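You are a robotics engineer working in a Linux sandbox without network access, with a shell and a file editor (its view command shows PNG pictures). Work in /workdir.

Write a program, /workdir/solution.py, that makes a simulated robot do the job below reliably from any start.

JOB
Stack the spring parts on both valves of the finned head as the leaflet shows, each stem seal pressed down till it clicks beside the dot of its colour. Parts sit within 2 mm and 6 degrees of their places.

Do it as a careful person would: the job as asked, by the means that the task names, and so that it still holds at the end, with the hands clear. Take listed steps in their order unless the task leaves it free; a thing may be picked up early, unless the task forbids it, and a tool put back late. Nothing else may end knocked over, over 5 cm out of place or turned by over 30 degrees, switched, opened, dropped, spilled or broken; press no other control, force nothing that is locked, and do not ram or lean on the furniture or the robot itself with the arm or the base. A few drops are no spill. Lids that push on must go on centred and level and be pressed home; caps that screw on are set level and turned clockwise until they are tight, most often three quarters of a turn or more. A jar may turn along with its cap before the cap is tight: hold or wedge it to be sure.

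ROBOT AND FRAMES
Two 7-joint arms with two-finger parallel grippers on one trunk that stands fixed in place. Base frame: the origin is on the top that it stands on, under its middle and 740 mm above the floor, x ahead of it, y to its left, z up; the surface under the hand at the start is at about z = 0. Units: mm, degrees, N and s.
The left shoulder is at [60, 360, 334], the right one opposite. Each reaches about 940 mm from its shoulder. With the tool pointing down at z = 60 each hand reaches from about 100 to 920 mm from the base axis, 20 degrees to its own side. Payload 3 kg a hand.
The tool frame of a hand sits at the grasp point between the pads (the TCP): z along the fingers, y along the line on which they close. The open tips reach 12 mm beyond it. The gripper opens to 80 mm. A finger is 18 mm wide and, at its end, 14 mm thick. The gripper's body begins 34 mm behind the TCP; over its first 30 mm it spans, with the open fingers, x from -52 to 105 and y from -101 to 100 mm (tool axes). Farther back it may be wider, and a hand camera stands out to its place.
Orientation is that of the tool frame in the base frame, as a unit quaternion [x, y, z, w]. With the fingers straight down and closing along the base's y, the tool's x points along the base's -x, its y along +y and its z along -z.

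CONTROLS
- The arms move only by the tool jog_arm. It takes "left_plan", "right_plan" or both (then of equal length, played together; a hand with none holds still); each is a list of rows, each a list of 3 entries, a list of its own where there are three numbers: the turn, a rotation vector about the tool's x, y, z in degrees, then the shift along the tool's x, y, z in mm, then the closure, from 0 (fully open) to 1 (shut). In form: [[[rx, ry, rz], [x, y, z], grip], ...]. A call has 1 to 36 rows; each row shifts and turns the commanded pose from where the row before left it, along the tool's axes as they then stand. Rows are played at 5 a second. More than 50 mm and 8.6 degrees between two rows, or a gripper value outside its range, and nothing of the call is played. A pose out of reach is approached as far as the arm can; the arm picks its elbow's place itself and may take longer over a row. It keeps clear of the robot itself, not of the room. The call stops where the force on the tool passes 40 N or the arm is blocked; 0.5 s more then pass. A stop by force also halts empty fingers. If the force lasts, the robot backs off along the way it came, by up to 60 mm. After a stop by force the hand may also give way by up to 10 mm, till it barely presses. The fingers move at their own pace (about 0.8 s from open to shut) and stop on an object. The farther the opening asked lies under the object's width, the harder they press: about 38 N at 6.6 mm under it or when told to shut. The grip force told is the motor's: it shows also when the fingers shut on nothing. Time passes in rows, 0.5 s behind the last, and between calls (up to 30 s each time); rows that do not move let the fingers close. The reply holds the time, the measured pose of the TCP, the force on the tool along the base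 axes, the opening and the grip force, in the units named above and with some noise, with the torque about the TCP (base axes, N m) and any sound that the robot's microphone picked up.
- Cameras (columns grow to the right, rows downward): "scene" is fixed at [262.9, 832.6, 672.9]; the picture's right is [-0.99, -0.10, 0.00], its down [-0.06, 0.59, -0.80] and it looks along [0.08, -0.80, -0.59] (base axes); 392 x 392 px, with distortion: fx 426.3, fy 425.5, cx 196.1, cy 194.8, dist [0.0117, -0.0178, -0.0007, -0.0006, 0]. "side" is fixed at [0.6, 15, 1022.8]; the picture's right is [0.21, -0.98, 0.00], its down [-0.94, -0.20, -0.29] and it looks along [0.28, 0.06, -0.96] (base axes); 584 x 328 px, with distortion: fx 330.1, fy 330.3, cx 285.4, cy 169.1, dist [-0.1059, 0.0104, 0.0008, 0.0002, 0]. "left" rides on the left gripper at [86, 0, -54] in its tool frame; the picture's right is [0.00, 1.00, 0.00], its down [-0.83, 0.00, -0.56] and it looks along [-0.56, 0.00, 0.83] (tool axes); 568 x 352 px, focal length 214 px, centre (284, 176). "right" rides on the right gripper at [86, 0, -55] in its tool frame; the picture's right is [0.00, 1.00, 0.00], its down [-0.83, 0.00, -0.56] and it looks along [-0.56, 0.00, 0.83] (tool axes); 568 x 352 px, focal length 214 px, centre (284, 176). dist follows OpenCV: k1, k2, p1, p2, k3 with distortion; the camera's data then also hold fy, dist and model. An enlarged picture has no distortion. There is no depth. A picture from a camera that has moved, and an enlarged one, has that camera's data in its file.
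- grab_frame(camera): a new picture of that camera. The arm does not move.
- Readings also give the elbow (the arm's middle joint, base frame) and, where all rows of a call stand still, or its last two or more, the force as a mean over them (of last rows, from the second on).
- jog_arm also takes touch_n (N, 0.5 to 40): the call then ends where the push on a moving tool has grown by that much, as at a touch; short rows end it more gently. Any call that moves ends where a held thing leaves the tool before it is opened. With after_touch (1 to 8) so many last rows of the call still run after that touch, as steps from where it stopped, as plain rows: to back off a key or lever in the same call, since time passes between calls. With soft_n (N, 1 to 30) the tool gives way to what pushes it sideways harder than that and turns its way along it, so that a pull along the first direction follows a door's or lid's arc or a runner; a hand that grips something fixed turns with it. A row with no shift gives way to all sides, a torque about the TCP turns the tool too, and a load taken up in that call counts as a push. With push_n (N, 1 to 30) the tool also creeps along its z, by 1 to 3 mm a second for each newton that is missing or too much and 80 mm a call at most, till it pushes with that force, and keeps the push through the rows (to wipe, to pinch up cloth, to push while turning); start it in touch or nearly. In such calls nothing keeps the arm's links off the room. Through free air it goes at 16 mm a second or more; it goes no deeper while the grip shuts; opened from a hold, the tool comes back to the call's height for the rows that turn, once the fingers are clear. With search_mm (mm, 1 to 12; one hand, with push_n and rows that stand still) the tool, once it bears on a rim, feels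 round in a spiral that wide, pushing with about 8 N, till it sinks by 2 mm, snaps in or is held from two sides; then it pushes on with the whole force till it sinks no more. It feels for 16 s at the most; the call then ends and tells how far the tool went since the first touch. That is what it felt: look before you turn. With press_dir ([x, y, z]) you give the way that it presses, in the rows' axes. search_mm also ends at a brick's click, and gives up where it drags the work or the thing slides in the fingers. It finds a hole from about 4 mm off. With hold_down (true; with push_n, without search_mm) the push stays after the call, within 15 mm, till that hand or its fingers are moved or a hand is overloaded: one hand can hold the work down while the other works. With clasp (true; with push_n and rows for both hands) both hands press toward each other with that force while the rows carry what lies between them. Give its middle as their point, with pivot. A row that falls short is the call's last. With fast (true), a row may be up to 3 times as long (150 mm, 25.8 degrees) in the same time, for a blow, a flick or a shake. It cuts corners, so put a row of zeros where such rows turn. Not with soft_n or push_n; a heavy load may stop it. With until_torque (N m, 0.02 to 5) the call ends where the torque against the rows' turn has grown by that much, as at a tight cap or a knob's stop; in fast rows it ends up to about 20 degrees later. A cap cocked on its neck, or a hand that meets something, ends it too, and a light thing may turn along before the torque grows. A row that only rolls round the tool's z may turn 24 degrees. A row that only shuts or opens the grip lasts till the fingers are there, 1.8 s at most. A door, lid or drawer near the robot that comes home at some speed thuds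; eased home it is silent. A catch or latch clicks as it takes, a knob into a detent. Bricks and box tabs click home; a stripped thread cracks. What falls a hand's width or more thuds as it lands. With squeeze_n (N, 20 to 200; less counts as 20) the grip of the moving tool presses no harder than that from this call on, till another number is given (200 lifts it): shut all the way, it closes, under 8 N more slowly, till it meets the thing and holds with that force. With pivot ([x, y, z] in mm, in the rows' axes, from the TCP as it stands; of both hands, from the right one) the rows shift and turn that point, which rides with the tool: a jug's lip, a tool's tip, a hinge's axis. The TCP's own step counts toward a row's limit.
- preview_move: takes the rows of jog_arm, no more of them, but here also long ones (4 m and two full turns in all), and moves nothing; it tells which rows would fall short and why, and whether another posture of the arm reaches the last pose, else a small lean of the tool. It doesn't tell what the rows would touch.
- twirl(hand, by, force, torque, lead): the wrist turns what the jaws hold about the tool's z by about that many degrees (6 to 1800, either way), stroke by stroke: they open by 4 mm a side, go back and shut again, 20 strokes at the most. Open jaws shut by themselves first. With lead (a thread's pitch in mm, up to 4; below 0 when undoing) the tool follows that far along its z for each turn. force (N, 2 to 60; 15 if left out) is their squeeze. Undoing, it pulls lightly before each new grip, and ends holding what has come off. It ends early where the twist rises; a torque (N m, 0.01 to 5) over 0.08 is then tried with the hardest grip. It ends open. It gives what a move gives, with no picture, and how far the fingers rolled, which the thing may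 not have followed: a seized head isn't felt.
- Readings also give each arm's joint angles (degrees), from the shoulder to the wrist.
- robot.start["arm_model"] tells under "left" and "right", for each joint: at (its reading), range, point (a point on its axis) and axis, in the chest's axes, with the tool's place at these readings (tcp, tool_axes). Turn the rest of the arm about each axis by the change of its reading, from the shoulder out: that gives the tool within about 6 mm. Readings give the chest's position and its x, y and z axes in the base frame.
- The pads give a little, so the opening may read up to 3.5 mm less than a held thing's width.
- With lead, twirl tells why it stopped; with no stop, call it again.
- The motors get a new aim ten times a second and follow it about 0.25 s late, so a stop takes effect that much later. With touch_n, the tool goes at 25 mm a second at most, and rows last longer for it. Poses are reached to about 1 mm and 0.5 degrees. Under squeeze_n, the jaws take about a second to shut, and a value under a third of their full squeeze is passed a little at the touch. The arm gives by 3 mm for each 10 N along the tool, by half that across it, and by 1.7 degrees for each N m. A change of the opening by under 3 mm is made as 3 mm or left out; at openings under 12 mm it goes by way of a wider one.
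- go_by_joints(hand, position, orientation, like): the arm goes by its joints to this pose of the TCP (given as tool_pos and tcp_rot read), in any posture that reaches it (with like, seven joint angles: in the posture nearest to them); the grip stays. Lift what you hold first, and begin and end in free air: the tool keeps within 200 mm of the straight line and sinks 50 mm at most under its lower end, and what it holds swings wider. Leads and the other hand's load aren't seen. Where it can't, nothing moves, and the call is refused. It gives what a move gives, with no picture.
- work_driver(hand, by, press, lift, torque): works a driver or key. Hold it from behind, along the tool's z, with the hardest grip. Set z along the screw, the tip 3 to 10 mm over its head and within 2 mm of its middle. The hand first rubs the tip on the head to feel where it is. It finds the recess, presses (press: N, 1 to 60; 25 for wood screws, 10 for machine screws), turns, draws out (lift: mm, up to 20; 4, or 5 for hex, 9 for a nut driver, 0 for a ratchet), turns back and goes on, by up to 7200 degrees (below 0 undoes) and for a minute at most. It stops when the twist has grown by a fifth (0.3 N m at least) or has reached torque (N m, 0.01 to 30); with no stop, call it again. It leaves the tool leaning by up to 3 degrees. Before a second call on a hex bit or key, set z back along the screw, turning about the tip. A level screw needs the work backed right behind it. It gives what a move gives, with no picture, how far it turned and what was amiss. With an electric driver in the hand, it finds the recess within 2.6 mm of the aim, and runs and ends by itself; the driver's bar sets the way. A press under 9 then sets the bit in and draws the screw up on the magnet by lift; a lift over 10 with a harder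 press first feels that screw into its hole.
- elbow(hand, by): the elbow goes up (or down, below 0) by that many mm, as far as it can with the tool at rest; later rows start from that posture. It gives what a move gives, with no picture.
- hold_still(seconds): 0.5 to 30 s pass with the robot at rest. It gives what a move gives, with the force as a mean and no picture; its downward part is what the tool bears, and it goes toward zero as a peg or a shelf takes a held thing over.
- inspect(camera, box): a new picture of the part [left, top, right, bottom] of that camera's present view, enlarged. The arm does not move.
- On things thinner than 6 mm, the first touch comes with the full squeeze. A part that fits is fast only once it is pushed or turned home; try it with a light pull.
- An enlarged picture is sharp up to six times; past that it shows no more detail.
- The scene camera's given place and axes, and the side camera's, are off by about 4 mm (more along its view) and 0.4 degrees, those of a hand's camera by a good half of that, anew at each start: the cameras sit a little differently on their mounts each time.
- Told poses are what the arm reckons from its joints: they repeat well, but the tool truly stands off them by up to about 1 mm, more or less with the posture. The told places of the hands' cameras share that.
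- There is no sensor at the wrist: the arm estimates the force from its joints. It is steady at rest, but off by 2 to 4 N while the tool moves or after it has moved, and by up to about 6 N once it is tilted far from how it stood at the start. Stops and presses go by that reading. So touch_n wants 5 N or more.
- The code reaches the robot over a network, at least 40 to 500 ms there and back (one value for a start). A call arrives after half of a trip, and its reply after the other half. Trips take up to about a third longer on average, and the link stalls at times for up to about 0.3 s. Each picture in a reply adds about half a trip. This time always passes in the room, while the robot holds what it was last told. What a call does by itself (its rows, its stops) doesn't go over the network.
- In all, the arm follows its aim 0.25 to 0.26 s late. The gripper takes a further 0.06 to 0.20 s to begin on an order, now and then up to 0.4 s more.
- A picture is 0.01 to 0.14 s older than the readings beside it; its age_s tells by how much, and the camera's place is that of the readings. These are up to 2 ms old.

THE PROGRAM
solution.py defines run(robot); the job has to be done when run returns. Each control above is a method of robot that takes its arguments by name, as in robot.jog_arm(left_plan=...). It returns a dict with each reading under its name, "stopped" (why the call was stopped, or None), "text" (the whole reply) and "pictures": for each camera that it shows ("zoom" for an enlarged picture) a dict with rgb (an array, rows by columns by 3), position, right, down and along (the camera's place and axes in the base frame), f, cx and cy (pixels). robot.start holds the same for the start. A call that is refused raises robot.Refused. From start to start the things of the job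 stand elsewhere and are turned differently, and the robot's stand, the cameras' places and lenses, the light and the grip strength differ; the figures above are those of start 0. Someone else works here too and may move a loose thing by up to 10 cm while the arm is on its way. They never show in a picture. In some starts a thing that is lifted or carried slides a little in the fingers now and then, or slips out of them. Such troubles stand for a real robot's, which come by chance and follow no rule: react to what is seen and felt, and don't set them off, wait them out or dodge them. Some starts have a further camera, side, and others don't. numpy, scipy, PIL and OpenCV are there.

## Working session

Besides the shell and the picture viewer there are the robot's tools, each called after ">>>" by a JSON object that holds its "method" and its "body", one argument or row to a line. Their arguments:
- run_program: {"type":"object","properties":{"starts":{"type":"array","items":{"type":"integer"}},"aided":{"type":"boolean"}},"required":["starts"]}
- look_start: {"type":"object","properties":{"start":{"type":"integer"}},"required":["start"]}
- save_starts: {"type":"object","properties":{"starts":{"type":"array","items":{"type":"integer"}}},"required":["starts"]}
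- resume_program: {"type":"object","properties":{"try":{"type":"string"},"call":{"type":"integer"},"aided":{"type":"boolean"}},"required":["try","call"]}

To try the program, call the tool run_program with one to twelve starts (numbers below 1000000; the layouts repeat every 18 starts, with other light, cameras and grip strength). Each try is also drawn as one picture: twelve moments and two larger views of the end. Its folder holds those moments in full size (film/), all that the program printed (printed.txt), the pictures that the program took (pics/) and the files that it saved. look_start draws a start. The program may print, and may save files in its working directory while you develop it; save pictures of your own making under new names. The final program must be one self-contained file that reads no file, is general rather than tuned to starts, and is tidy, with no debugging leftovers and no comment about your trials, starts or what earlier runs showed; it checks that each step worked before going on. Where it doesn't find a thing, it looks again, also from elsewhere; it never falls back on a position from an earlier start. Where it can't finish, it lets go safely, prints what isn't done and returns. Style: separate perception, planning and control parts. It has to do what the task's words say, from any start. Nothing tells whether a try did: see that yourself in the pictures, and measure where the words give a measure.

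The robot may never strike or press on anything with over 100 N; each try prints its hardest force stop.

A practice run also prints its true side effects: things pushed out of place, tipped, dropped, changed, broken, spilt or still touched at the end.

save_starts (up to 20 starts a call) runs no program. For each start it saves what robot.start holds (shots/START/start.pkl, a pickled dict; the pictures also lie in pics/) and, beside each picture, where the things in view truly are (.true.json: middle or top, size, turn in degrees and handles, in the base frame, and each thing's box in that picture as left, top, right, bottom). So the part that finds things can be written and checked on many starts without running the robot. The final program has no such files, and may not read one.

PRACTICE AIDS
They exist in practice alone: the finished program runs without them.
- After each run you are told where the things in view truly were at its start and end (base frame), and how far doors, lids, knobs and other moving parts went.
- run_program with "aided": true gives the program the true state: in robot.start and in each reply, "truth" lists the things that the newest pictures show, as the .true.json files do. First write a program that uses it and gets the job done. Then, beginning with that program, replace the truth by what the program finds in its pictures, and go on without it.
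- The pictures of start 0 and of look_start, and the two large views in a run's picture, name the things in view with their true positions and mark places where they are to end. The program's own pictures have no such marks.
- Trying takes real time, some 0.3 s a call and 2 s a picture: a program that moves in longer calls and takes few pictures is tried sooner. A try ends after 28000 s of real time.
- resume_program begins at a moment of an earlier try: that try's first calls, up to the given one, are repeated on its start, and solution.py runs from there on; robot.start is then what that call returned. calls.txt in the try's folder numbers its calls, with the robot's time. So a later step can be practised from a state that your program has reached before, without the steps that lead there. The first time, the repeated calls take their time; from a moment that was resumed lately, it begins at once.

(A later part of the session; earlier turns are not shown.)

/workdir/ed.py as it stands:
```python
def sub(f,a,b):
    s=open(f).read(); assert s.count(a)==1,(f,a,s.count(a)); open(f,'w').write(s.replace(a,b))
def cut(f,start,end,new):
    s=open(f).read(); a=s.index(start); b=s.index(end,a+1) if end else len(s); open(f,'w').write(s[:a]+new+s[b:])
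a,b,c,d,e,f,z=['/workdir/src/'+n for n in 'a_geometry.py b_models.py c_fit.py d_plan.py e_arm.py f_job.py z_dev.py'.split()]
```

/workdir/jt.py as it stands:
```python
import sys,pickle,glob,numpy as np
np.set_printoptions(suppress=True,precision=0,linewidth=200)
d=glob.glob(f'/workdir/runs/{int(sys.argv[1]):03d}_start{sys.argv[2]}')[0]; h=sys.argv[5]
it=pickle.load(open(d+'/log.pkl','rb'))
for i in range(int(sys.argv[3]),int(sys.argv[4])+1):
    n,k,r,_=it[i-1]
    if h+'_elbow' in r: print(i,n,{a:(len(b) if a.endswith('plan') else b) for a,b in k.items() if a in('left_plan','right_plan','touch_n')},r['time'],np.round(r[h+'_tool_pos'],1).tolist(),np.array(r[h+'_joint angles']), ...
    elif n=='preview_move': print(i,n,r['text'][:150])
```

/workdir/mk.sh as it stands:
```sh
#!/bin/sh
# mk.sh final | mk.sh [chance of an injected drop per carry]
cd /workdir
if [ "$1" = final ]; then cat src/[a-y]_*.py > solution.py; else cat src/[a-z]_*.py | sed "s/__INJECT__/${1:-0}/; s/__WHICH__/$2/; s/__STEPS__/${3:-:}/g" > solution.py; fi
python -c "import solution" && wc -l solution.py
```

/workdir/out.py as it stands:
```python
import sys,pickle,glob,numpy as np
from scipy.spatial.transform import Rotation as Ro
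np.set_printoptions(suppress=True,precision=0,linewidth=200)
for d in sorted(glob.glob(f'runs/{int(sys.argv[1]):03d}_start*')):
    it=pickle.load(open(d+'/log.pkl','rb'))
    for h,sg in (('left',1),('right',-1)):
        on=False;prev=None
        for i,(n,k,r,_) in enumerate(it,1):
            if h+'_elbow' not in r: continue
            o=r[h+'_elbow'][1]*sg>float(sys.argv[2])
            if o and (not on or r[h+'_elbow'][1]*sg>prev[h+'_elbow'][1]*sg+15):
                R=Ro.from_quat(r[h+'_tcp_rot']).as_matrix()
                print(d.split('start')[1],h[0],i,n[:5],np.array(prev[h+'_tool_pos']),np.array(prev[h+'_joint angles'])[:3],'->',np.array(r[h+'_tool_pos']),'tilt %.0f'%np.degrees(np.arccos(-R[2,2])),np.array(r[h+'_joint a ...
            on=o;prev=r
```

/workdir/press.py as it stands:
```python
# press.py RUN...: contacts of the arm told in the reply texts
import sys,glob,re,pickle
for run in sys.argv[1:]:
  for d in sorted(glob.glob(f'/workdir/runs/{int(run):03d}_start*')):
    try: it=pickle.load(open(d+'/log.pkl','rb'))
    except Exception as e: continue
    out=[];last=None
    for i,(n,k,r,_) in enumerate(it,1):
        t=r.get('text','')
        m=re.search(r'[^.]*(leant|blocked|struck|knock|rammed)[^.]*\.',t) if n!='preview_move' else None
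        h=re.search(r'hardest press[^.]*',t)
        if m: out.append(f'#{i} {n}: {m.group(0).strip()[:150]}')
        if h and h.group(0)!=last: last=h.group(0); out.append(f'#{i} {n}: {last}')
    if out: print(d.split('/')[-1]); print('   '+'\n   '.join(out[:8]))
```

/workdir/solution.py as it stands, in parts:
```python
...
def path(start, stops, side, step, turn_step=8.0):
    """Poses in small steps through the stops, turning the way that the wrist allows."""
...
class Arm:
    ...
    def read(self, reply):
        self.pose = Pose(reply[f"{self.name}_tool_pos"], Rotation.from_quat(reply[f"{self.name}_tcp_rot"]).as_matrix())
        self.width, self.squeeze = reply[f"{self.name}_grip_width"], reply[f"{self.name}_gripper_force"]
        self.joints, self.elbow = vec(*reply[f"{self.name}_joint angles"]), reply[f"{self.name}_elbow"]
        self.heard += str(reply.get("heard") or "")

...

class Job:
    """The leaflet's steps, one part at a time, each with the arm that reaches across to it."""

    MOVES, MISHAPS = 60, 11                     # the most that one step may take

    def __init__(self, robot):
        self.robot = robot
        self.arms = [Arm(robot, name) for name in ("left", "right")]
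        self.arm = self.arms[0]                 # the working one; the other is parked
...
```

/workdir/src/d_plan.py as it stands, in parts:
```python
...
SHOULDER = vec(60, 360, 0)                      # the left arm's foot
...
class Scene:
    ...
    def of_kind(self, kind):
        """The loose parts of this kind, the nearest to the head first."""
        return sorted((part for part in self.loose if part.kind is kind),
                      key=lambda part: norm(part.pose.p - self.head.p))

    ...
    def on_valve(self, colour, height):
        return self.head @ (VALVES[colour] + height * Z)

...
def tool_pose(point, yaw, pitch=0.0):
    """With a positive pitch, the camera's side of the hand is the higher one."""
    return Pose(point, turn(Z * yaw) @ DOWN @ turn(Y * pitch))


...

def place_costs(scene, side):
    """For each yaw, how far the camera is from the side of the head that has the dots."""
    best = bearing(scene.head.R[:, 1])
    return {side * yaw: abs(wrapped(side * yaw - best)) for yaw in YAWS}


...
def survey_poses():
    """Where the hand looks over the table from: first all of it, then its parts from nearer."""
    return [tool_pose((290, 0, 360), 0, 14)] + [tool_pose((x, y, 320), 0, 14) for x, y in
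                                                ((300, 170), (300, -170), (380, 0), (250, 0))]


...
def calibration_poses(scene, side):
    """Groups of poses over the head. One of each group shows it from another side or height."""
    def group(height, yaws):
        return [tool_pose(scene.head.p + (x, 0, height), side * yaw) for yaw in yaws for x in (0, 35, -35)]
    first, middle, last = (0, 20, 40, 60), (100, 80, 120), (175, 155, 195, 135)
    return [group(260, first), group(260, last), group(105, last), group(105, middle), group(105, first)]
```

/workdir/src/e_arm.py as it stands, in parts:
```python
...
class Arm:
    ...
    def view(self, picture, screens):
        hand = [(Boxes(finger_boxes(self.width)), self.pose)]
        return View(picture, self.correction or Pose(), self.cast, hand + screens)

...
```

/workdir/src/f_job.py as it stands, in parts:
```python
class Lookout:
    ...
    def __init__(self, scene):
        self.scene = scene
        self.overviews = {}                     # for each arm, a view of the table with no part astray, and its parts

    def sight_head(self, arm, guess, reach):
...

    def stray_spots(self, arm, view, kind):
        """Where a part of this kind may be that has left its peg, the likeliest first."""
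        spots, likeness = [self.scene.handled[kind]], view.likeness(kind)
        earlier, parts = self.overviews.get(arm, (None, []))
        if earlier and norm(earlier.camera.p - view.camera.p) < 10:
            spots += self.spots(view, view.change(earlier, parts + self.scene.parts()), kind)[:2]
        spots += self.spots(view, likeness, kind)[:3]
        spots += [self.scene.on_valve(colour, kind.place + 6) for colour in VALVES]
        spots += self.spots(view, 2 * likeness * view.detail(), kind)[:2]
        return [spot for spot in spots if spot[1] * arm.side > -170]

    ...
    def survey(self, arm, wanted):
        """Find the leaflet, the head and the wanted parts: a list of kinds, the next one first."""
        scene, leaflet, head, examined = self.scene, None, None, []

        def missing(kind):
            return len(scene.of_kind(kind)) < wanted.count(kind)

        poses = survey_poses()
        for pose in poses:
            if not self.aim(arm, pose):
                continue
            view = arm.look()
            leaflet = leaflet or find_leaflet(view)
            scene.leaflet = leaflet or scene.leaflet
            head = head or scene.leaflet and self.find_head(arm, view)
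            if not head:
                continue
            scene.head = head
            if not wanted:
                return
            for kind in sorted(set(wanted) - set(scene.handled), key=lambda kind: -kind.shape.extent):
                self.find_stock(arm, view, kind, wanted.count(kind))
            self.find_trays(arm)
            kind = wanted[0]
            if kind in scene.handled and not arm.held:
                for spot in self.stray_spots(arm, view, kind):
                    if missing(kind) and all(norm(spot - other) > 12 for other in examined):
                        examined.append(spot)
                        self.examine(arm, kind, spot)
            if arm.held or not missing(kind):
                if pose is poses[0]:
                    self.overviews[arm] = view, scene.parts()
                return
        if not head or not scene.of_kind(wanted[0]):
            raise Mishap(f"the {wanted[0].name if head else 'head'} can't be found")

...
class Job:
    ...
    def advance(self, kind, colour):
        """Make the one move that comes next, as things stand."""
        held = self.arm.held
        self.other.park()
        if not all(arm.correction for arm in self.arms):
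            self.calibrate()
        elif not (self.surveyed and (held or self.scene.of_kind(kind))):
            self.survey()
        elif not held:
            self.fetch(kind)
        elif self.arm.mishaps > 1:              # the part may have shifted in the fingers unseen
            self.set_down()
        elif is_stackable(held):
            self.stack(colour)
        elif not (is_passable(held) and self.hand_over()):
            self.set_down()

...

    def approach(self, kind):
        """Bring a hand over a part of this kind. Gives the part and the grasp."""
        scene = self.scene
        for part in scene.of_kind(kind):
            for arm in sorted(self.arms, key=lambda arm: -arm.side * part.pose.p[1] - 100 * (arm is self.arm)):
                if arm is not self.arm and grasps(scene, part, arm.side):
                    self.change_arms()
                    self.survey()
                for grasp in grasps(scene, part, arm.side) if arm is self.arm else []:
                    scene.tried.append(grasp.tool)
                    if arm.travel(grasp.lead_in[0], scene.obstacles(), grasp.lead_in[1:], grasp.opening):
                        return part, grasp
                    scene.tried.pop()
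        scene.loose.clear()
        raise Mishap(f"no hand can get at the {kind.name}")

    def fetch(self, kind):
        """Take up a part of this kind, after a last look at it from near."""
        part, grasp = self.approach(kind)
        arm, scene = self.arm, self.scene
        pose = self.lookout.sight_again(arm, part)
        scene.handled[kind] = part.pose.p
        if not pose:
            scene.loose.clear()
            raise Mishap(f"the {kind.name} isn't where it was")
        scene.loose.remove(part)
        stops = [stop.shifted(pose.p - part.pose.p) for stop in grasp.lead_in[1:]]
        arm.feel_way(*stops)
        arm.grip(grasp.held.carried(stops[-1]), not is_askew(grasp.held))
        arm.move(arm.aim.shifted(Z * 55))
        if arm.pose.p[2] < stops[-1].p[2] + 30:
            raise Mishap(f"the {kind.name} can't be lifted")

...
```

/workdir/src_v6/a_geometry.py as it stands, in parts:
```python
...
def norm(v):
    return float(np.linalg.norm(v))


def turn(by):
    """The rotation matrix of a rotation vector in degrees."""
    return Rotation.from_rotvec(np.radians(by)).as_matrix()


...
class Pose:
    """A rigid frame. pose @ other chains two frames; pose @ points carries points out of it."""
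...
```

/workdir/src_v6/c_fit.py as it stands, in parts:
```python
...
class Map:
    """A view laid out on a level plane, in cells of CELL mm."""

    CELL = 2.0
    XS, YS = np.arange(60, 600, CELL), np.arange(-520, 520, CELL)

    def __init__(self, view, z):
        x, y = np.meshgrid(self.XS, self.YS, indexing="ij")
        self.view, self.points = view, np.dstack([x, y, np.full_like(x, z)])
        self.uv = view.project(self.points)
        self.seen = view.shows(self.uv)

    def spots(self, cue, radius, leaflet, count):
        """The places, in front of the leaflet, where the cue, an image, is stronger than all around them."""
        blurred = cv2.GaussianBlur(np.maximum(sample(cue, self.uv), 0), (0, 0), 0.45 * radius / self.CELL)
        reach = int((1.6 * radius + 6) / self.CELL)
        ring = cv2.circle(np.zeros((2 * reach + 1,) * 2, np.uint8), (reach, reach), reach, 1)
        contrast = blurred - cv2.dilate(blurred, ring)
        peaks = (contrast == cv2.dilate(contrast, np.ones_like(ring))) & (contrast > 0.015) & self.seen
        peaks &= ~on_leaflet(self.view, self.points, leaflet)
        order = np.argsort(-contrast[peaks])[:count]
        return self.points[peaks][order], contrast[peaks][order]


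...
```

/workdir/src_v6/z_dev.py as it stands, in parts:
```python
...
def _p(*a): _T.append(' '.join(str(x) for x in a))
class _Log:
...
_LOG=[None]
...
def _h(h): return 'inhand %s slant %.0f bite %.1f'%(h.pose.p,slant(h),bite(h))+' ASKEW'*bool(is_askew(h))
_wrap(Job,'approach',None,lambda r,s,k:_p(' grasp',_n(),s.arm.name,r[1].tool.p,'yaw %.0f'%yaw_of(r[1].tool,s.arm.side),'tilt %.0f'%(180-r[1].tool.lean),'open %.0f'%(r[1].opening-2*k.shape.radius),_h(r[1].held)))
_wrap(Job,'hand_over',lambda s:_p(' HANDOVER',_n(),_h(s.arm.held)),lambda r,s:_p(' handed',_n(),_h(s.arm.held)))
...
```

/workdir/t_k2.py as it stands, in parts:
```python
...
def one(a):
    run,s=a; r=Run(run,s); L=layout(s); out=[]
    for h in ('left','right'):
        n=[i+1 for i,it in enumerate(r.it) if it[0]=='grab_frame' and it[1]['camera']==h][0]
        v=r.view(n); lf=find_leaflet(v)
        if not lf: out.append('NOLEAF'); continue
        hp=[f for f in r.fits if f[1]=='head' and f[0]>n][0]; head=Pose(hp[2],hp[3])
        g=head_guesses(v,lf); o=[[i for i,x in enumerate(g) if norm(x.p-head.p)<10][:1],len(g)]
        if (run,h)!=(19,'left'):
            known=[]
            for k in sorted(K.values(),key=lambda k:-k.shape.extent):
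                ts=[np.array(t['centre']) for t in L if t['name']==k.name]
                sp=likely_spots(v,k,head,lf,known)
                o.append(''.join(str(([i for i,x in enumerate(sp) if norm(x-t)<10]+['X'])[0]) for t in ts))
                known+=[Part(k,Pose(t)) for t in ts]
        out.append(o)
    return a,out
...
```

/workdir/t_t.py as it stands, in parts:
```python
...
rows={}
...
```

```bash
cd /workdir && cat runs/051_start*/o.txt
```

```text
left
-230:......... -190:......... -150:......... -110:.mm....mm  -70:mmmmmmmmm  -30:mmmmmmmmm   10:mmmmmmmmm   50:mmmmmmmmm   90:mmmmmmmmm  130:...mm....  170:..####..#  210:.........  x 40
-230:......... -190:......... -150:......... -110:m........  -70:mmmmm##mm  -30:mmmmmmmmm   10:mmmmmmmmm   50:mmmmmmmmm   90:m.mm#mm##  130:.#.######  170:#..####..  210:.........  x 70
-230:......... -190:......... -150:......... -110:.........  -70:m.mm####m  -30:mmmmmm##m   10:mmmmmmm#m   50:mmmmmmm##   90:.#mm#####  130:#########  170:#..####..  210:.........  x 100
-230:......... -190:......... -150:......... -110:#########  -70:#########  -30:mm##m####   10:#mmmm####   50:#mm######   90:#########  130:#########  170:##.#####.  210:....###..  x 130
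-230:......... -190:......... -150:......... -110:#########  -70:#########  -30:#########   10:#########   50:#########   90:#########  130:#########  170:#########  210:....###..  x 160
right
-230:......... -190:......... -150:......... -110:.mm....mm  -70:mmmmmmmmm  -30:mmmmmmmmm   10:mmmmmmmmm   50:mmmmmmmmm   90:mmmmmmmmm  130:...mm...#  170:.........  210:.........  x 40
-230:......... -190:......... -150:......... -110:m........  -70:mmmmm##mm  -30:mmmmmmmmm   10:mmmmmmmmm   50:mmmmmmmmm   90:m#mm.mm##  130:.#.######  170:.........  210:.........  x 70
-230:......... -190:......... -150:......... -110:.........  -70:m.mm####m  -30:mmmmmm##m   10:mmmmmmm#m   50:mmmmmmm##   90:.#mm#####  130:#########  170:#..####..  210:.........  x 100
-230:......... -190:......... -150:......... -110:#########  -70:#########  -30:mm##m####   10:#mmmm####   50:#mm######   90:#########  130:#########  170:##.#####.  210:.........  x 130
-230:......... -190:......... -150:......... -110:#########  -70:#########  -30:#########   10:#########   50:#########   90:#########  130:#########  170:#########  210:....###..  x 160
```

```bash
cd /workdir && python - <<'E'
from ed import *
sub(c,"np.arange(60, 600, CELL)","np.arange(4, 600, CELL)")
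sub(d,'''    """Where the hand looks over the table from: first all of it, then its parts from nearer."""
    return [tool_pose((290, 0, 360), 0, 14)] + [tool_pose((x, y, 320), 0, 14) for x, y in
                                                ((300, 170), (300, -170), (380, 0), (250, 0))]
''','''    """Where the hand looks over the table from: nearly all of it, then up to the mast, then its parts from nearer."""
    return ([tool_pose((290, 0, 360), 0, pitch) for pitch in (14, 34)]
            + [tool_pose((x, y, 320), 0, 14) for x, y in ((300, 170), (300, -170), (380, 0), (250, 0))])
''')
sub(d,'''    """Groups of poses over the head. One of each group shows it from another side or height."""
    def group(height, yaws):
        return [tool_pose(scene.head.p + (x, 0, height), side * yaw) for yaw in yaws for x in (0, 35, -35)]
''','''    """Groups of poses over the head, then leaning toward it. One of each group shows it from another side or height."""
    def group(height, yaws):
        leans = [Pose(scene.head.p, turn(Y * lean)) for lean in (0, 20, 35)]
        return [lean @ tool_pose((x, 0, height), side * yaw) for lean in leans for yaw in yaws for x in (0, 35, -35)]
''')
sub(d,'''def place_costs(scene, side):''','''def arm_cost(side, source, valve):
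    """How ill this arm suits the job of taking a part from there to that valve: it works best across the table."""
    cramped = norm((valve - SHOULDER * (1, -side, 1))[:2]) < 262
    return -side * source[1] + 1000 * cramped


def place_costs(scene, side):''')
sub(f,'''    def approach(self, kind):
        """Bring a hand over a part of this kind. Gives the part and the grasp."""
        scene = self.scene
        for part in scene.of_kind(kind):
            for arm in sorted(self.arms, key=lambda arm: -arm.side * part.pose.p[1] - 100 * (arm is self.arm)):
''','''    def approach(self, kind, colour):
        """Bring a hand over a part of this kind. Gives the part and the grasp."""
        scene, valve = self.scene, self.scene.on_valve(colour, 0)
        for part in scene.of_kind(kind):
            costs = {arm: arm_cost(arm.side, part.pose.p, valve) - 100 * (arm is self.arm) for arm in self.arms}
            for arm in sorted(costs, key=costs.get):
''')
sub(f,'''    def fetch(self, kind):
        """Take up a part of this kind, after a last look at it from near."""
        part, grasp = self.approach(kind)
''','''    def fetch(self, kind, colour):
        """Take up a part of this kind for that valve, after a last look at it from near."""
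        part, grasp = self.approach(kind, colour)
''')
sub(f,"            self.fetch(kind)\n","            self.fetch(kind, colour)\n")
sub(f,'''        self.overviews = {}                     # for each arm, a view of the table with no part astray, and its parts
''','''        self.overviews = {}                     # by arm and pose: a view with no part astray, and the parts in it
''')
sub(f,'''    def stray_spots(self, arm, view, kind):
        """Where a part of this kind may be that has left its peg, the likeliest first."""
        spots, likeness = [self.scene.handled[kind]], view.likeness(kind)
        earlier, parts = self.overviews.get(arm, (None, []))
        if earlier and norm(earlier.camera.p - view.camera.p) < 10:
''','''    def stray_spots(self, arm, view, kind, overview):
        """Where a part of this kind may be that has left its peg, the likeliest first."""
        spots, likeness = [self.scene.handled[kind]], view.likeness(kind)
        if overview:
            earlier, parts = overview
''')
sub(f,'''        poses = survey_poses()
        for pose in poses:
''','''        for number, pose in enumerate(survey_poses()):
''')
sub(f,"self.stray_spots(arm, view, kind):","self.stray_spots(arm, view, kind, self.overviews.get((arm, number))):")
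sub(f,'''                if pose is poses[0]:
                    self.overviews[arm] = view, scene.parts()
''','''                self.overviews[arm, number] = view, scene.parts()
''')
sub(z,"lambda r,s,k:_p(' grasp'","lambda r,s,k,c:_p(' grasp'")
E
./mk.sh; sed -n 1,200p runs/050_start14/trace.txt | grep -n "green" -A12 | sed -n 1,90p | cut -c1-170
```

```text
2057 solution.py
29:   #86 fit green stem seal OK s 0.70 t 0.91 [229.07 260.81  11.01] lean 0.1 px 3.2
30-   #87 tray s 0.78 [256.99 260.38   0.  ] 88.5 d [0.01 0.28 0.  ]
31-   #88 tray s 0.74 [ 271.97 -218.77    0.  ] -59.6 d [ 0.08 -0.37  0.  ]
32- grasp #92 right [227.64 206.03  23.5 ] yaw 210 tilt 0 open 12 inhand [0. 0. 8.] slant 0 bite 2.5
33-   #93 fit spring seat OK s 0.77 t 0.24 [226.8  206.64  15.75] lean 0.2 px 7.4
34-    shut #98 29.9 35.2
35- carry yaw 210 w 29.9 inhand [-0.63  0.    7.45]
36-   #103 head OK s 0.89 [184.43  61.24  58.07] 73.96 px 2.8
37-    #104 held s 0.77 [-0.55 -0.4   7.28] tilt [0.91 0.16] kept [-0.55 -0.4   7.28]
38-    #108 right {'touch_n': 14} [193.2, 89.1, 75.0] F [0.5, 3.4, -2.6] w 29.9 34.8  
39-   #112 head OK s 0.87 [184.54  61.08  58.05] 73.99 px 2.8
40-   #113 fit spring seat OK s 0.85 t 0.23 [192.6   89.09  60.64] lean 0.3 px 6.7
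41:STEP spring seat green #113 t [122.2]
42- grasp #117 right [283.54 204.6   23.5 ] yaw 180 tilt 0 open 12 inhand [0. 0. 8.] slant 0 bite 2.5
43-   #118 fit spring seat OK s 0.77 t 0.25 [282.75 205.73  15.64] lean 0.1 px 7.4
44-    shut #123 29.9 34.8
45- INJECTED DROP #126 3 13 [270.79 186.61 129.66]
46-!! MISHAP #129 the spring seat slipped out of the fingers
47- survey right #133
48-   #138 head OK s 0.88 [184.9   60.94  57.95] 74.08 px 2.5
49-   #139 tray s 0.72 [256.86 260.57   0.  ] 88.5 d [-0.13  0.2   0.  ]
50-   #140 tray s 0.73 [ 271.98 -218.61    0.  ] -59.6 d [0.02 0.16 0.  ]
51- examine spring seat [283.54 204.6   15.5 ] #140
52-   #148 PIN spring seat OK s 0.74 t 0.30 [279.95 199.37  15.98] lean 35.3 px 4.7
53- grasp #152 right [278.55 199.45  24.05] yaw 83 tilt 10 open 12 inhand [0.   0.   8.19] slant 34 bite 2.5
--
86:STEP green stem seal green #241 t [303.4]
87- grasp #245 right [229.07 260.81  19.  ] yaw 165 tilt 0 open 12 inhand [0. 0. 8.] slant 0 bite 6.5
88:   #246 fit green stem seal OK s 0.72 t 1.10 [227.58 261.35  11.16] lean 0.0 px 9.2
89-    shut #253 14.0 31.4
90-    #256 right {} [201.4, 146.5, 131.5] F [0.8, 0.5, -1.5] w 27.0 0.1 thud 
91- INJECTED DROP #256 4 13 [217.64 216.18 131.21]
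92:!! MISHAP #259 the green stem seal slipped out of the fingers
93- survey right #263
94-   #268 head OK s 0.88 [184.67  60.85  57.97] 74.08 px 2.5
95-   #269 tray s 0.69 [256.35 259.96   0.  ] 88.3 d [-0.73 -0.63  0.  ]
96-   #270 tray s 0.73 [ 271.85 -218.81    0.  ] -59.6 d [-0.45 -0.02  0.  ]
97: examine green stem seal [229.07 260.81  11.  ] #270
98:   #278 PIN green stem seal no s 0.00 t 0.00 [254.36 278.18 -66.33] lean 179.2 px 4.0
99: examine green stem seal [180. 186.  11.] #278
100:   #286 PIN green stem seal OK s 0.50 t 1.44 [176.66 189.08   8.03] lean 113.5 px 5.4
101-    previews 3 failed 3
102- survey left #302
103-   #307 head OK s 0.91 [184.3   59.62  57.97] 74.29 px 2.5
104-   #308 tray s 0.67 [255.22 258.91   0.  ] 88.5 d [-1.13 -1.05  0.  ]
105-   #309 tray s 0.71 [ 272.32 -219.79    0.  ] -59.3 d [ 0.47 -0.98  0.  ]
106:!! MISHAP #309 no hand can get at the green stem seal
107- survey left #312
108-   #317 head OK s 0.91 [184.32  59.92  57.96] 74.30 px 2.5
109-   #318 fit outer spring OK s 0.70 t 0.43 [ 266.14 -263.75   25.02] lean 0.0 px 3.2
110-   #319 fit outer spring OK s 0.68 t 0.41 [ 314.31 -234.92   25.  ] lean 0.2 px 3.1
111-   #320 fit inner spring OK s 0.59 t 0.44 [ 278.8  -174.98   22.49] lean 0.3 px 3.2
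112-   #321 fit inner spring OK s 0.62 t 0.44 [ 230.52 -203.69   22.49] lean 0.2 px 3.3
113-   #322 fit spring retainer OK s 0.67 t 0.35 [228.72 314.73  15.5 ] lean 0.2 px 3.3
114-   #323 fit spring retainer OK s 0.66 t 0.26 [284.57 313.12  15.5 ] lean 0.2 px 3.1
115-   #324 tray s 0.67 [255.15 259.34   0.  ] 88.5 d [-0.07  0.43  0.  ]
116-   #325 tray s 0.69 [ 272.39 -219.45    0.  ] -59.4 d [0.07 0.34 0.  ]
117: examine green stem seal [200.97  24.74  64.  ] #325
118:   #333 PIN green stem seal no s 0.12 t 0.01 [201.52  25.29  65.84] lean 154.1 px 5.7
119: examine green stem seal [192.17  87.84  76.96] #333
120:   #341 PIN green stem seal no s 0.00 t -0.00 [172.12 100.67  55.09] lean 64.5 px 5.3
121: examine green stem seal [176.47  32.    76.96] #341
122:   #349 PIN green stem seal no s 0.00 t -0.00 [155.18  42.46  56.61] lean 63.4 px 5.3
123-   #356 tray s 0.73 [255.23 259.24   0.  ] 88.5 d [ 0.08 -0.11  0.  ]
124-   #357 tray s 0.63 [ 272.32 -220.36    0.  ] -59.4 d [-0.07 -0.91  0.  ]
125-   #362 tray s 0.68 [255.32 256.94   0.  ] 88.4 d [ 0.09 -2.29  0.  ]
126-   #363 tray s 0.74 [ 272.11 -219.06    0.  ] -59.4 d [-0.21  1.3   0.  ]
127: examine green stem seal [206.09  -6.23  64.  ] #363
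128:   #371 PIN green stem seal no s 0.00 t 0.01 [189.16  15.28  45.19] lean 72.8 px 5.5
129-   #376 tray s 0.66 [255.69 259.36   0.  ] 88.5 d [0.37 2.41 0.  ]
130-   #377 tray s 0.61 [ 272.54 -219.8     0.  ] -59.3 d [ 0.43 -0.74  0.  ]
131: examine green stem seal [250.  92.  11.] #377
132:   #385 PIN green stem seal no s 0.00 t 0.08 [221.97  70.52  -9.57] lean 152.2 px 4.9
133: examine green stem seal [232.66  -4.8   64.  ] #385
134:   #393 PIN green stem seal no s 0.06 t 0.01 [211.76  18.51  67.49] lean 131.9 px 6.3
135-   #398 tray s 0.65 [255.16 259.03   0.  ] 88.5 d [-0.53 -0.33  0.  ]
136-   #399 tray s 0.71 [ 272.5  -219.73    0.  ] -59.4 d [-0.04  0.07  0.  ]
137:!! MISHAP #399 the green stem seal can't be found
138- survey right #409
139-   #414 head OK s 0.88 [184.95  60.9   57.96] 74.11 px 2.4
140-   #415 tray s 0.69 [256.63 259.92   0.  ] 88.3 d [1.46 0.89 0.  ]
141-   #416 tray s 0.73 [ 272.05 -218.69    0.  ] -59.6 d [-0.45  1.04  0.  ]
142: examine green stem seal [229.07 260.81  11.  ] #416
143:   #424 PIN green stem seal no s 0.00 t 0.00 [254.88 278.07 -66.28] lean 179.2 px 4.0
144: examine green stem seal [208. 170.  11.] #424
145:   #432 PIN green stem seal no s 0.19 t 0.02 [194.19 185.77   5.56] lean 83.5 px 5.2
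146: examine green stem seal [286. 198.  11.] #432
147:   #440 PIN green stem seal no s 0.00 t -0.00 [311.6  215.09 -68.04] lean 177.5 px 4.0
148: examine green stem seal [180. 186.  11.] #440
149:   #448 PIN green stem seal OK s 0.52 t 1.38 [176.19 189.04   7.74] lean 112.6 px 5.4
```

>>> {"method": "resume_program", "body": {
  "try": "050_start9",
  "call": 31
}}

```text
start 9: the program crashed; ended at 41 s after 0 calls; force stops 0; side effects: none; picture: runs/052_start9/film.png
truly, at the start (base frame, mm): finned head middle [171.0, -98.0, 54.0], turned -166.0 degrees; spring seat middle [222.0, 55.0, 16.0], turned -90.0 degrees; inner spring middle [225.0, -312.0, 23.0], turned -101.0 degrees; outer spring middle [212.0, -381.0, 25.0], turned -101.0 degrees; spring retainer middle [222.0, 165.0, 16.0], turned -90.0 degrees; spring seat middle [278.0, 55.0, 16.0], turned -90.0 degrees; inner spring middle [280.0, -323.0, 23.0], turned -101.0 degrees; outer spring middle [267.0, -392.0, 25.0], turned -101.0 degrees; spring retainer middle [278.0, 165.0, 16.0], turned -90.0 degrees; green stem seal middle [222.0, 110.0, 11.0], turned -90.0 degrees; red stem seal middle [278.0, 110.0, 11.0], turned -90.0 degrees; spring leaflet middle [541.0, -98.0, 133.0], turned -86.0 degrees; spring tray middle [246.0, -352.0, 8.0], turned -101.0 degrees
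truly, at the end (base frame, mm): finned head middle [91.0, -150.0, 54.0], turned -166.0 degrees; spring seat middle [222.0, 55.0, 16.0], turned -90.0 degrees; inner spring middle [225.0, -312.0, 23.0], turned -101.0 degrees; outer spring middle [212.0, -381.0, 25.0], turned -101.0 degrees; spring retainer middle [222.0, 165.0, 16.0], turned -90.0 degrees; spring seat middle [278.0, 55.0, 16.0], turned -90.0 degrees; inner spring middle [280.0, -323.0, 23.0], turned -101.0 degrees; outer spring middle [267.0, -392.0, 25.0], turned -101.0 degrees; spring retainer middle [278.0, 165.0, 16.0], turned -90.0 degrees; green stem seal middle [222.0, 110.0, 11.0], turned -90.0 degrees; red stem seal middle [278.0, 110.0, 11.0], turned -90.0 degrees; seal tray middle [250.0, 110.0, 9.0], turned -90.0 degrees; spring leaflet middle [541.0, -98.0, 133.0], turned -86.0 degrees
Traceback (most recent call last):
  File "solution.py", line 2052, in run
    _LOG[0]=L=_Log(robot); t0=_tm.time(); _rng[0]=np.random.default_rng(int(robot.start['pictures']['right']['rgb'].sum())%100000)
                                                                            ~~~~~~~~~~~~~~~~~~~~~~~^^^^^^^^^
KeyError: 'right'
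```

```bash
cd /workdir && python - <<'E'
from ed import *
sub(z,'''    _LOG[0]=L=_Log(robot);''','''    for h in ('left','right'):
        if h not in robot.start['pictures']: robot.start['pictures'][h]=robot.grab_frame(camera=h)['pictures'][h]
    _LOG[0]=L=_Log(robot);''')
E
./mk.sh
```

```text
2059 solution.py
```

>>> {"method": "resume_program", "body": {
  "try": "050_start9",
  "call": 30
}}

```text
start 9: the program ran to its end; ended at 1060 s after 1043 calls; force stops 0; side effects: none; picture: runs/053_start9/film.png
truly, at the start (base frame, mm): finned head middle [171.0, -98.0, 54.0], turned -166.0 degrees; spring seat middle [222.0, 55.0, 16.0], turned -90.0 degrees; inner spring middle [225.0, -312.0, 23.0], turned -101.0 degrees; outer spring middle [212.0, -381.0, 25.0], turned -101.0 degrees; spring retainer middle [222.0, 165.0, 16.0], turned -90.0 degrees; spring seat middle [278.0, 55.0, 16.0], turned -90.0 degrees; inner spring middle [280.0, -323.0, 23.0], turned -101.0 degrees; outer spring middle [267.0, -392.0, 25.0], turned -101.0 degrees; spring retainer middle [278.0, 165.0, 16.0], turned -90.0 degrees; green stem seal middle [222.0, 110.0, 11.0], turned -90.0 degrees; red stem seal middle [278.0, 110.0, 11.0], turned -90.0 degrees; spring leaflet middle [541.0, -98.0, 133.0], turned -86.0 degrees; spring tray middle [246.0, -352.0, 8.0], turned -101.0 degrees
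truly, at the end (base frame, mm): finned head middle [91.0, -150.0, 54.0], turned -166.0 degrees; spring seat middle [63.0, -157.0, 61.0], turned -165.0 degrees; inner spring middle [63.0, -157.0, 81.0], turned -27.0 degrees; outer spring middle [63.0, -157.0, 81.0], turned 19.0 degrees; spring retainer middle [63.0, -157.0, 99.0], turned 120.0 degrees; spring seat middle [119.0, -143.0, 61.0], turned -150.0 degrees; inner spring middle [119.0, -143.0, 81.0], turned -130.0 degrees; outer spring middle [119.0, -143.0, 81.0], turned -116.0 degrees; spring retainer middle [119.0, -143.0, 99.0], turned -90.0 degrees; seal tray middle [250.0, 110.0, 9.0], turned -90.0 degrees; spring leaflet middle [541.0, -98.0, 133.0], turned -86.0 degrees
Looking again: the left hand met something
Looking again: the left hand was stopped on its way
```

```bash
cd /workdir && python press.py 53; python out.py 53 500; grep -n "MISHAP" -B6 -A3 runs/053_start9/trace.txt | cut -c1-190; grep -n "calibration\|SETDOWN\|STEP\|grasp\|carry yaw\|previews" runs/053_start9/trace.txt | cut -c1-150
```

```text
9 r 73 jog_a [190. -76. 339.] [ 21. -44.  30.] -> [  90. -152.  316.] tilt 0 [ 39. -84.  34. 169.  34.  92.  46.] [-206. -519.  438.]
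9 r 77 jog_a [  90. -152.  317.] [ 39. -83.  34.] -> [  90. -151.  317.] tilt 0 [ 48. -78.  28. 170.  28.  87.  17.] [-165. -553.  470.]
9 r 78 jog_a [  90. -151.  317.] [ 48. -78.  28.] -> [  90. -152.  317.] tilt 0 [ 58. -75.  21. 171.  20.  83.  -9.] [-118. -584.  492.]
9 r 79 jog_a [  90. -152.  317.] [ 58. -75.  21.] -> [  90. -152.  317.] tilt 0 [ 67. -72.  13. 171.  13.  80. -36.] [ -66. -606.  509.]
133-   #654 head OK s 0.88 [  90.57 -149.75   57.99] -165.71 px 2.7
134-   #655 fit outer spring OK s 0.67 t 0.40 [  62.57 -156.94   80.23] lean 0.9 px 4.7
135-STEP outer spring green #655 t [710.0]
136-    previews 126 failed 125
137- grasp #784 left [ 265.29 -390.51   36.09] yaw -75 tilt 16 open 12 inhand [ 0.    0.   11.54] slant 16 bite 19.8
138-   #785 fit outer spring OK s 0.68 t 0.39 [ 266.5  -391.5    25.26] lean 0.1 px 5.2
139:!! MISHAP #787 the left hand met something
140-    previews 2 failed 1
141- UNWIND #792 left [-61.8  33.9 123.4 131.2 -15.3  75.5  72.8]
142- unwound #804 [ 42.8 -17.1   9.1 131.1  14.1  75.3  46.4]
--
173-   #986 fit spring retainer OK s 0.79 t 0.23 [  62.4  -156.9    99.16] lean 0.2 px 6.6
174-STEP spring retainer green #986 t [976.7]
175-    previews 2 failed 1
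176- grasp #996 left [278.3  163.97  25.5 ] yaw -75 tilt 0 open 12 inhand [ 0.  0. 10.] slant 0 bite 2.5
177-   #997 fit spring retainer OK s 0.71 t 0.26 [277.57 165.17  15.79] lean 0.5 px 7.4
178-    shut #1002 27.3 32.0
179:!! MISHAP #1011 the left hand was stopped on its way
180- survey left #1015
181-   #1024 head OK s 0.88 [  91.13 -149.98   57.99] -165.66 px 2.4
182- carry yaw -75 w 27.3 inhand [-0.04  0.    9.01]
1:STEP spring seat red #2 t [43.9]
4:    previews 10 failed 9
6:    previews 5 failed 4
8:    previews 2 failed 1
12:   calibration [ 1.11  0.66 -4.8 ] [ 0.21 -0.01 -0.26] 0.12
17:    previews 38 failed 37
19:    previews 29 failed 28
21:    previews 37 failed 36
23:   calibration [ 0.09  0.59 -3.37] [-0.11  0.07  0.14] 0.12
43: grasp #259 left [221.97  54.12  23.5 ] yaw -60 tilt 0 open 12 inhand [0. 0. 8.] slant 0 bite 2.5
46: carry yaw -135 w 29.8 inhand [ 0.04 -0.    8.27]
53:STEP spring seat green #281 t [300.6]
54: grasp #285 left [278.02  54.    23.5 ] yaw -75 tilt 0 open 12 inhand [0. 0. 8.] slant 0 bite 2.5
57: carry yaw -135 w 29.1 inhand [0.12 0.   8.17]
60: carry yaw -135 w 29.1 inhand [-0.22 -0.19  7.34]
66:STEP red stem seal red #311 t [347.1]
67: grasp #315 left [278.1  108.89  19.  ] yaw -75 tilt 0 open 12 inhand [0. 0. 8.] slant 0 bite 6.5
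70: carry yaw -75 w 13.0 inhand [-0.22 -0.    8.44]
77:STEP green stem seal green #340 t [395.2]
78: grasp #344 left [222.1  109.05  19.  ] yaw -75 tilt 0 open 12 inhand [0. 0. 8.] slant 0 bite 6.5
81: carry yaw -75 w 14.3 inhand [ 0.44 -0.    6.86]
88:STEP inner spring red #368 t [445.3]
89:    previews 65 failed 64
90: grasp #436 left [ 225.93 -312.55   32.31] yaw -150 tilt 8 open 12 inhand [0.  0.  9.9] slant 8 bite 19.2
93:    previews 2 failed 1
94: carry yaw -75 w 20.8 inhand [ 0.23 -0.   10.15]
100:STEP inner spring green #458 t [511.1]
101:    previews 2 failed 1
102: grasp #463 left [ 279.72 -324.26   32.5 ] yaw -75 tilt 0 open 12 inhand [ 0.  0. 10.] slant 0 bite 19.2
105:    previews 2 failed 1
106: carry yaw -105 w 21.1 inhand [ 0.21  0.   10.43]
112:STEP outer spring red #485 t [554.1]
113:    previews 106 failed 105
114: grasp #594 left [ 214.84 -380.83   35.01] yaw -150 tilt 24 open 12 inhand [ 0.    0.   10.96] slant 24 bite 20.2
117: SETDOWN #601 inhand [ 0.   -0.   11.32] slant 24 bite 20.2
126: grasp #634 left [ 324.46 -100.26   32.11] yaw -75 tilt 0 open 12 inhand [ 0.  0. 12.] slant 0 bite 19.2
129: carry yaw -105 w 29.4 inhand [ 0.63  0.   11.53]
135:STEP outer spring green #655 t [710.0]
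136:    previews 126 failed 125
137: grasp #784 left [ 265.29 -390.51   36.09] yaw -75 tilt 16 open 12 inhand [ 0.    0.   11.54] slant 16 bite 19.8
140:    previews 2 failed 1
148:    previews 10 failed 9
149:    previews 4 failed 3
151:    previews 17 failed 16
152: grasp #855 left [ 267.59 -389.8    36.75] yaw -105 tilt 8 open 12 inhand [ 0.    0.   11.88] slant 8 bite 19.2
155:    previews 2 failed 1
156: carry yaw -120 w 29.4 inhand [ 0.67 -0.   12.07]
162:STEP spring retainer red #882 t [894.7]
163:    previews 2 failed 1
164: grasp #891 left [222.28 164.15  25.5 ] yaw -45 tilt 0 open 12 inhand [ 0.  0. 10.] slant 0 bite 2.5
167:    previews 74 failed 73
168: carry yaw -195 w 27.3 inhand [-0.17  0.   10.48]
174:STEP spring retainer green #986 t [976.7]
175:    previews 2 failed 1
176: grasp #996 left [278.3  163.97  25.5 ] yaw -75 tilt 0 open 12 inhand [ 0.  0. 10.] slant 0 bite 2.5
182: carry yaw -75 w 27.3 inhand [-0.04  0.    9.01]
```

```bash
cd /workdir && python - <<'E'
import glob,re,os,collections
n=0; rows=[]
for d in sorted(glob.glob('runs/0[2-5]*')):
    s=open(d+'/solution.py').read() if os.path.exists(d+'/solution.py') else ''
    m=re.search(r'_INJECT=([0-9.]+)',s)
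    if 'class Job' not in s or 't_meet' in s or 'Spy' in s or 'o.txt' in s or 'VARIANTS' in s or (m and float(m.group(1))>0): continue
    n+=1
    p=open(d+'/printed.txt').read().strip() if os.path.exists(d+'/printed.txt') else ''
    if p: rows.append((d[5:],collections.Counter(l.replace('Looking again: ','')[:50] for l in p.split('\n'))))
print(n)
for r in rows: print(r[0],dict(r[1]))
E
```

```text
70
021_start2 {'-- left gives 45 90 90': 1, 'True left el [ 89. 397. 657.] j [  79.  -19.  -26.': 1, 'True right el [  60. -523.  617.] j [ 74. -42. -32': 1, 'every row is in reach': 6, 'True right el [ 155. -470.  626.] j [104. -33. -52': 1, 'every row is in reach True': 6, '-- right gives 45 90 90': 1, 'True right el [ 177. -466.  620.] j [111. -34. -59': 1, 'True left el [ 20. 485. 633.] j [ 61. -37. -17. 16': 1, 'True left el [ 84. 415. 655.] j [  78.  -22.  -25.': 1, '-- right gives 90 -25 65': 1, 'True right el [ 115. -352.  656.] j [ 66.  -7. -34': 1, 'True left el [107. 420. 652.] j [  69.  -16.  -52.': 1, 'True left el [120. 361. 655.] j [  77.   -8.  -46.': 1, '-- right gives 90 65 -25': 1, 'True right el [ 272. -599.  403.] j [ 117.  -78.  ': 1, 'True left el [ 92. 375. 659.] j [ 41. -11. -23. 16': 1, 'True left el [108. 340. 656.] j [ 48.  -6. -16. 16': 1, '-- left gives 90 0 90': 1, 'True left el [112. 352. 656.] j [ 61.  -7. -30. 16': 1, 'True right el [ 171. -666.  361.] j [  95.  -85.  ': 1, 'True right el [ 273. -603.  378.] j [ 116.  -82.  ': 1, '-- left gives 90 20 20': 1, 'True left el [120. 362. 655.] j [ 76.  -8. -45. 16': 1, 'True right el [ 105. -424.  651.] j [ 69. -17. -53': 1, 'True right el [ 120. -364.  655.] j [ 77.  -9. -46': 1, 'right el [ -69. -383.  633.] j [ 11. -38.   2. 144': 1}
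022_start0 {"the spring seat isn't seen in its place": 1, "the spring seat can't be seen in the right hand": 7, "Giving up: the spring seat can't be brought home. ": 1}
022_start5 {'the spring seat slipped out of the fingers': 1, 'the outer spring slipped out of the fingers': 1, 'the spring retainer slipped out of the fingers': 1}
024_start4 {'-1 27 {} w 27.2 g 0.1 [247.8, 98.2, 15.1] [1.2, 0.': 1, '0 16 {} w 16.0 g 0.0 [247.6, 98.3, 14.8] [1.1, 0.1': 1, '0 13 {} w 13.8 g 2.7 [247.6, 98.2, 14.7] [0.9, 0.1': 1, '0 10 {} w 11.6 g 7.5 [247.6, 98.2, 15.0] [1.1, -0.': 1, '0 7 {} w 10.2 g 17.6 [247.6, 98.3, 15.4] [1.1, 0.8': 1, '0 0 {} w 9.0 g 38.9 [247.6, 98.4, 15.4] [0.9, 0.0,': 1, '0 27 {} w 27.0 g 0.0 [247.6, 98.4, 15.4] [0.6, 0.8': 1, '0 13 {} w 13.6 g 2.3 [247.6, 98.4, 15.4] [0.8, 0.7': 1, '-40 13 {} w 13.6 g 1.9 [247.0, 103.1, 54.9] [0.9, ': 1, '0 0 {} w 9.0 g 37.9 [246.9, 103.2, 54.5] [1.0, -1.': 1, '0 0 {} w 9.0 g 38.2 [246.9, 103.2, 54.5] [0.7, -1.': 1, '-10 0 {} w 9.0 g 37.5 [246.7, 104.4, 64.5] [0.0, -': 1, "49 0 {'touch_n': 8} w 9.0 g 37.4 [247.4, 98.2, 16.": 1, '0 27 {} w 27.2 g 0.0 [247.4, 98.1, 16.1] [1.5, -2.': 1, "0 0 {'squeeze_n': 20} w 10.0 g 17.6 [247.4, 98.1, ": 1, '0 0 {} w 10.0 g 17.5 [247.4, 98.2, 16.0] [1.5, -2.': 1, '-40 0 {} w 10.2 g 17.5 [247.1, 103.4, 55.6] [1.1, ': 1, "0 0 {'squeeze_n': 200} w 9.0 g 34.7 [246.2, 103.3,": 1, '-5 0 {} w 9.0 g 34.4 [246.1, 104.4, 60.2] [1.6, -0': 1}
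034_start16 {'635.3 [340.2, 10.4, 259.4] [0.38, 0.597, -0.596, 0': 1, '642.8 [289.7, 0.1, 360.2] [0.003, 0.992, 0.0, -0.1': 1, 'time: 642.8': 1, 'left_tool_pos: [289.7, 0.1, 360.2]': 1, 'left_tcp_rot: [0.003, 0.992, 0.0, -0.123]': 1, 'left_contact_force: [-1.0, 2.0, 0.1]': 1, 'left_ft_torque: [-0.18, -0.02, -0.08]': 1, 'left_grip_width: 27.4': 1, 'left_gripper_force: 29.4': 1, 'left_joint angles: [11.1, -21.7, 37.3, 130.9, 23.4': 1, 'left_elbow: [-5.0, 322.0, 652.0]': 1, 'right_tool_pos: [482.0, -400.2, 498.4]': 1, 'right_tcp_rot: [-0.001, 1.0, 0.004, -0.001]': 1, 'right_contact_force: [-1.0, -0.5, 0.0]': 1, 'right_ft_torque: [0.1, -0.11, -0.01]': 1, 'right_grip_width: 37.4': 1, 'right_gripper_force: 0.0': 1, 'right_joint angles: [25.6, -26.9, -24.3, 118.6, -1': 1, 'right_elbow: [5.9, -423.1, 649.9]': 1, 'chest position: [0.1, 0.0, 334.0]': 1, 'chest axes: [[1.0, 0.0, 0.0], [0.0, 1.0, 0.0], [0.': 1, '644.6 [480.1, -399.7, 500.5] [-0.002, 1.0, 0.001, ': 1, '645.4 [480.0, -399.7, 500.5] [-0.002, 1.0, 0.001, ': 1}
037_start101 {"the head isn't where it was": 1}
037_start104 {'the red stem seal slipped out of the fingers': 1, 'the right hand was stopped on its way': 1}
037_start107 {"the spring seat isn't seen in its place": 1}
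037_start108 {'the red stem seal slipped out of the fingers': 1}
037_start109 {'the inner spring slipped out of the fingers': 1}
037_start112 {"the head isn't where it was": 1}
038_start115 {"the outer spring isn't seen in its place": 1, 'the left hand was stopped on its way': 1}
038_start119 {'the outer spring slipped out of the fingers': 1}
038_start121 {'the left hand met something': 1}
039_start131 {'the inner spring slipped out of the fingers': 1}
039_start134 {"the head isn't where it was": 1}
039_start135 {'the left arm is stuck': 2, 'the right hand was stopped on its way': 1}
041_start107 {"the spring seat isn't seen in its place": 1, 'the left hand was stopped on its way': 4}
041_start109 {'the right hand was stopped on its way': 1}
041_start131 {'the outer spring slipped out of the fingers': 1}
045_start114 {'the red stem seal slipped out of the fingers': 1}
045_start135 {'the left hand was stopped on its way': 1}
053_start9 {'the left hand met something': 1, 'the left hand was stopped on its way': 1}
```

```bash
cd /workdir && grep -n "stopped on its way" -B4 runs/045_start135/trace.txt runs/050_start16/trace.txt | cut -c1-220; python jt.py 53 9 1003 1011 left | cut -c1-330;  python jt.py 53 9 782 787 left | cut -c1-330
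```

```text
runs/045_start135/trace.txt-107-    previews 27 failed 26
runs/045_start135/trace.txt-108- grasp #299 left [ 211.9  -380.59   36.77] yaw -150 tilt 8 open 12 inhand [ 0.    0.   11.88] slant 8 bite 19.2
runs/045_start135/trace.txt-109-   #300 fit outer spring OK s 0.75 t 0.40 [ 211.62 -379.92   24.87] lean 0.2 px 5.4
runs/045_start135/trace.txt-110-    shut #305 28.9 26.8
runs/045_start135/trace.txt:111:!! MISHAP #311 the left hand was stopped on its way
--
runs/050_start16/trace.txt-212-   #622 fit spring retainer OK s 0.69 t 0.37 [323.38 220.53  15.41] lean 52.5 px 7.3
runs/050_start16/trace.txt-213-    shut #627 27.7 29.6
runs/050_start16/trace.txt-214- SETDOWN #628 inhand [ 0.5   0.   12.47] slant 19 bite 2.5
runs/050_start16/trace.txt-215-    previews 2 failed 1
runs/050_start16/trace.txt:216:!! MISHAP #637 the right hand was stopped on its way
1003 jog_arm {'left_plan': 3} 1008.4 [277.0, 165.4, 63.5] [ 18.   2.  20. 174. -11.   4. -25.] [136. 305. 647.]  []
1004 hold_still {} 1009.9 [277.0, 165.2, 63.6] [ 18.   2.  20. 174. -12.   4. -25.] [136. 305. 647.]  []
1005 jog_arm {'left_plan': 1} 1010.9 [277.5, 164.8, 65.4] [ 11.   2.  27. 174. -11.   4. -26.] [134. 307. 648.]  []
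1006 hold_still {} 1012.4 [277.7, 164.9, 65.4] [ 11.   2.  27. 174. -11.   4. -26.] [133. 307. 648.]  []
1007 jog_arm {'left_plan': 1} 1013.6 [277.9, 164.9, 67.2] [ -4.   1.  43. 174. -10.   5. -26.] [131. 309. 649.]  []
1008 hold_still {} 1015.0 [277.8, 164.8, 67.3] [ -4.   1.  43. 174. -10.   5. -26.] [131. 309. 649.]  []
1009 preview_move every row is in reach
1010 jog_arm {'left_plan': 17} 1020.2 [122.7, -133.4, 132.4] [-37. -22. 122. 136.  33.  36. -16.] [-26. 208. 610.]  []
1011 hold_still {} 1021.7 [123.0, -133.2, 132.4] [-37. -22. 122. 136.  33.  36. -16.] [-26. 208. 610.]  []
782 jog_arm {'left_plan': 22} 763.6 [343.4, -387.2, 132.2] [ 56.  53.  17.  74. -17.  40.   2.] [205.  96. 460.]  []
783 jog_arm {'left_plan': 3, 'touch_n': 9} 768.5 [263.8, -386.4, 80.6] [ 53.  56.  27.  80. -36.  35.  19.] [212.  94. 447.]  []
784 hold_still {} 770.0 [263.9, -386.5, 80.8] [ 53.  57.  27.  80. -36.  35.  19.] [212.  94. 447.]  []
786 jog_arm {'left_plan': 2, 'touch_n': 8} 772.8 [264.7, -385.4, 53.7] [ 54.  59.  26.  80. -37.  33.  20.] [212.  88. 432.]  []
787 hold_still {} 774.2 [264.9, -385.3, 54.0] [ 54.  59.  26.  80. -37.  33.  20.] [212.  88. 432.]  []
```

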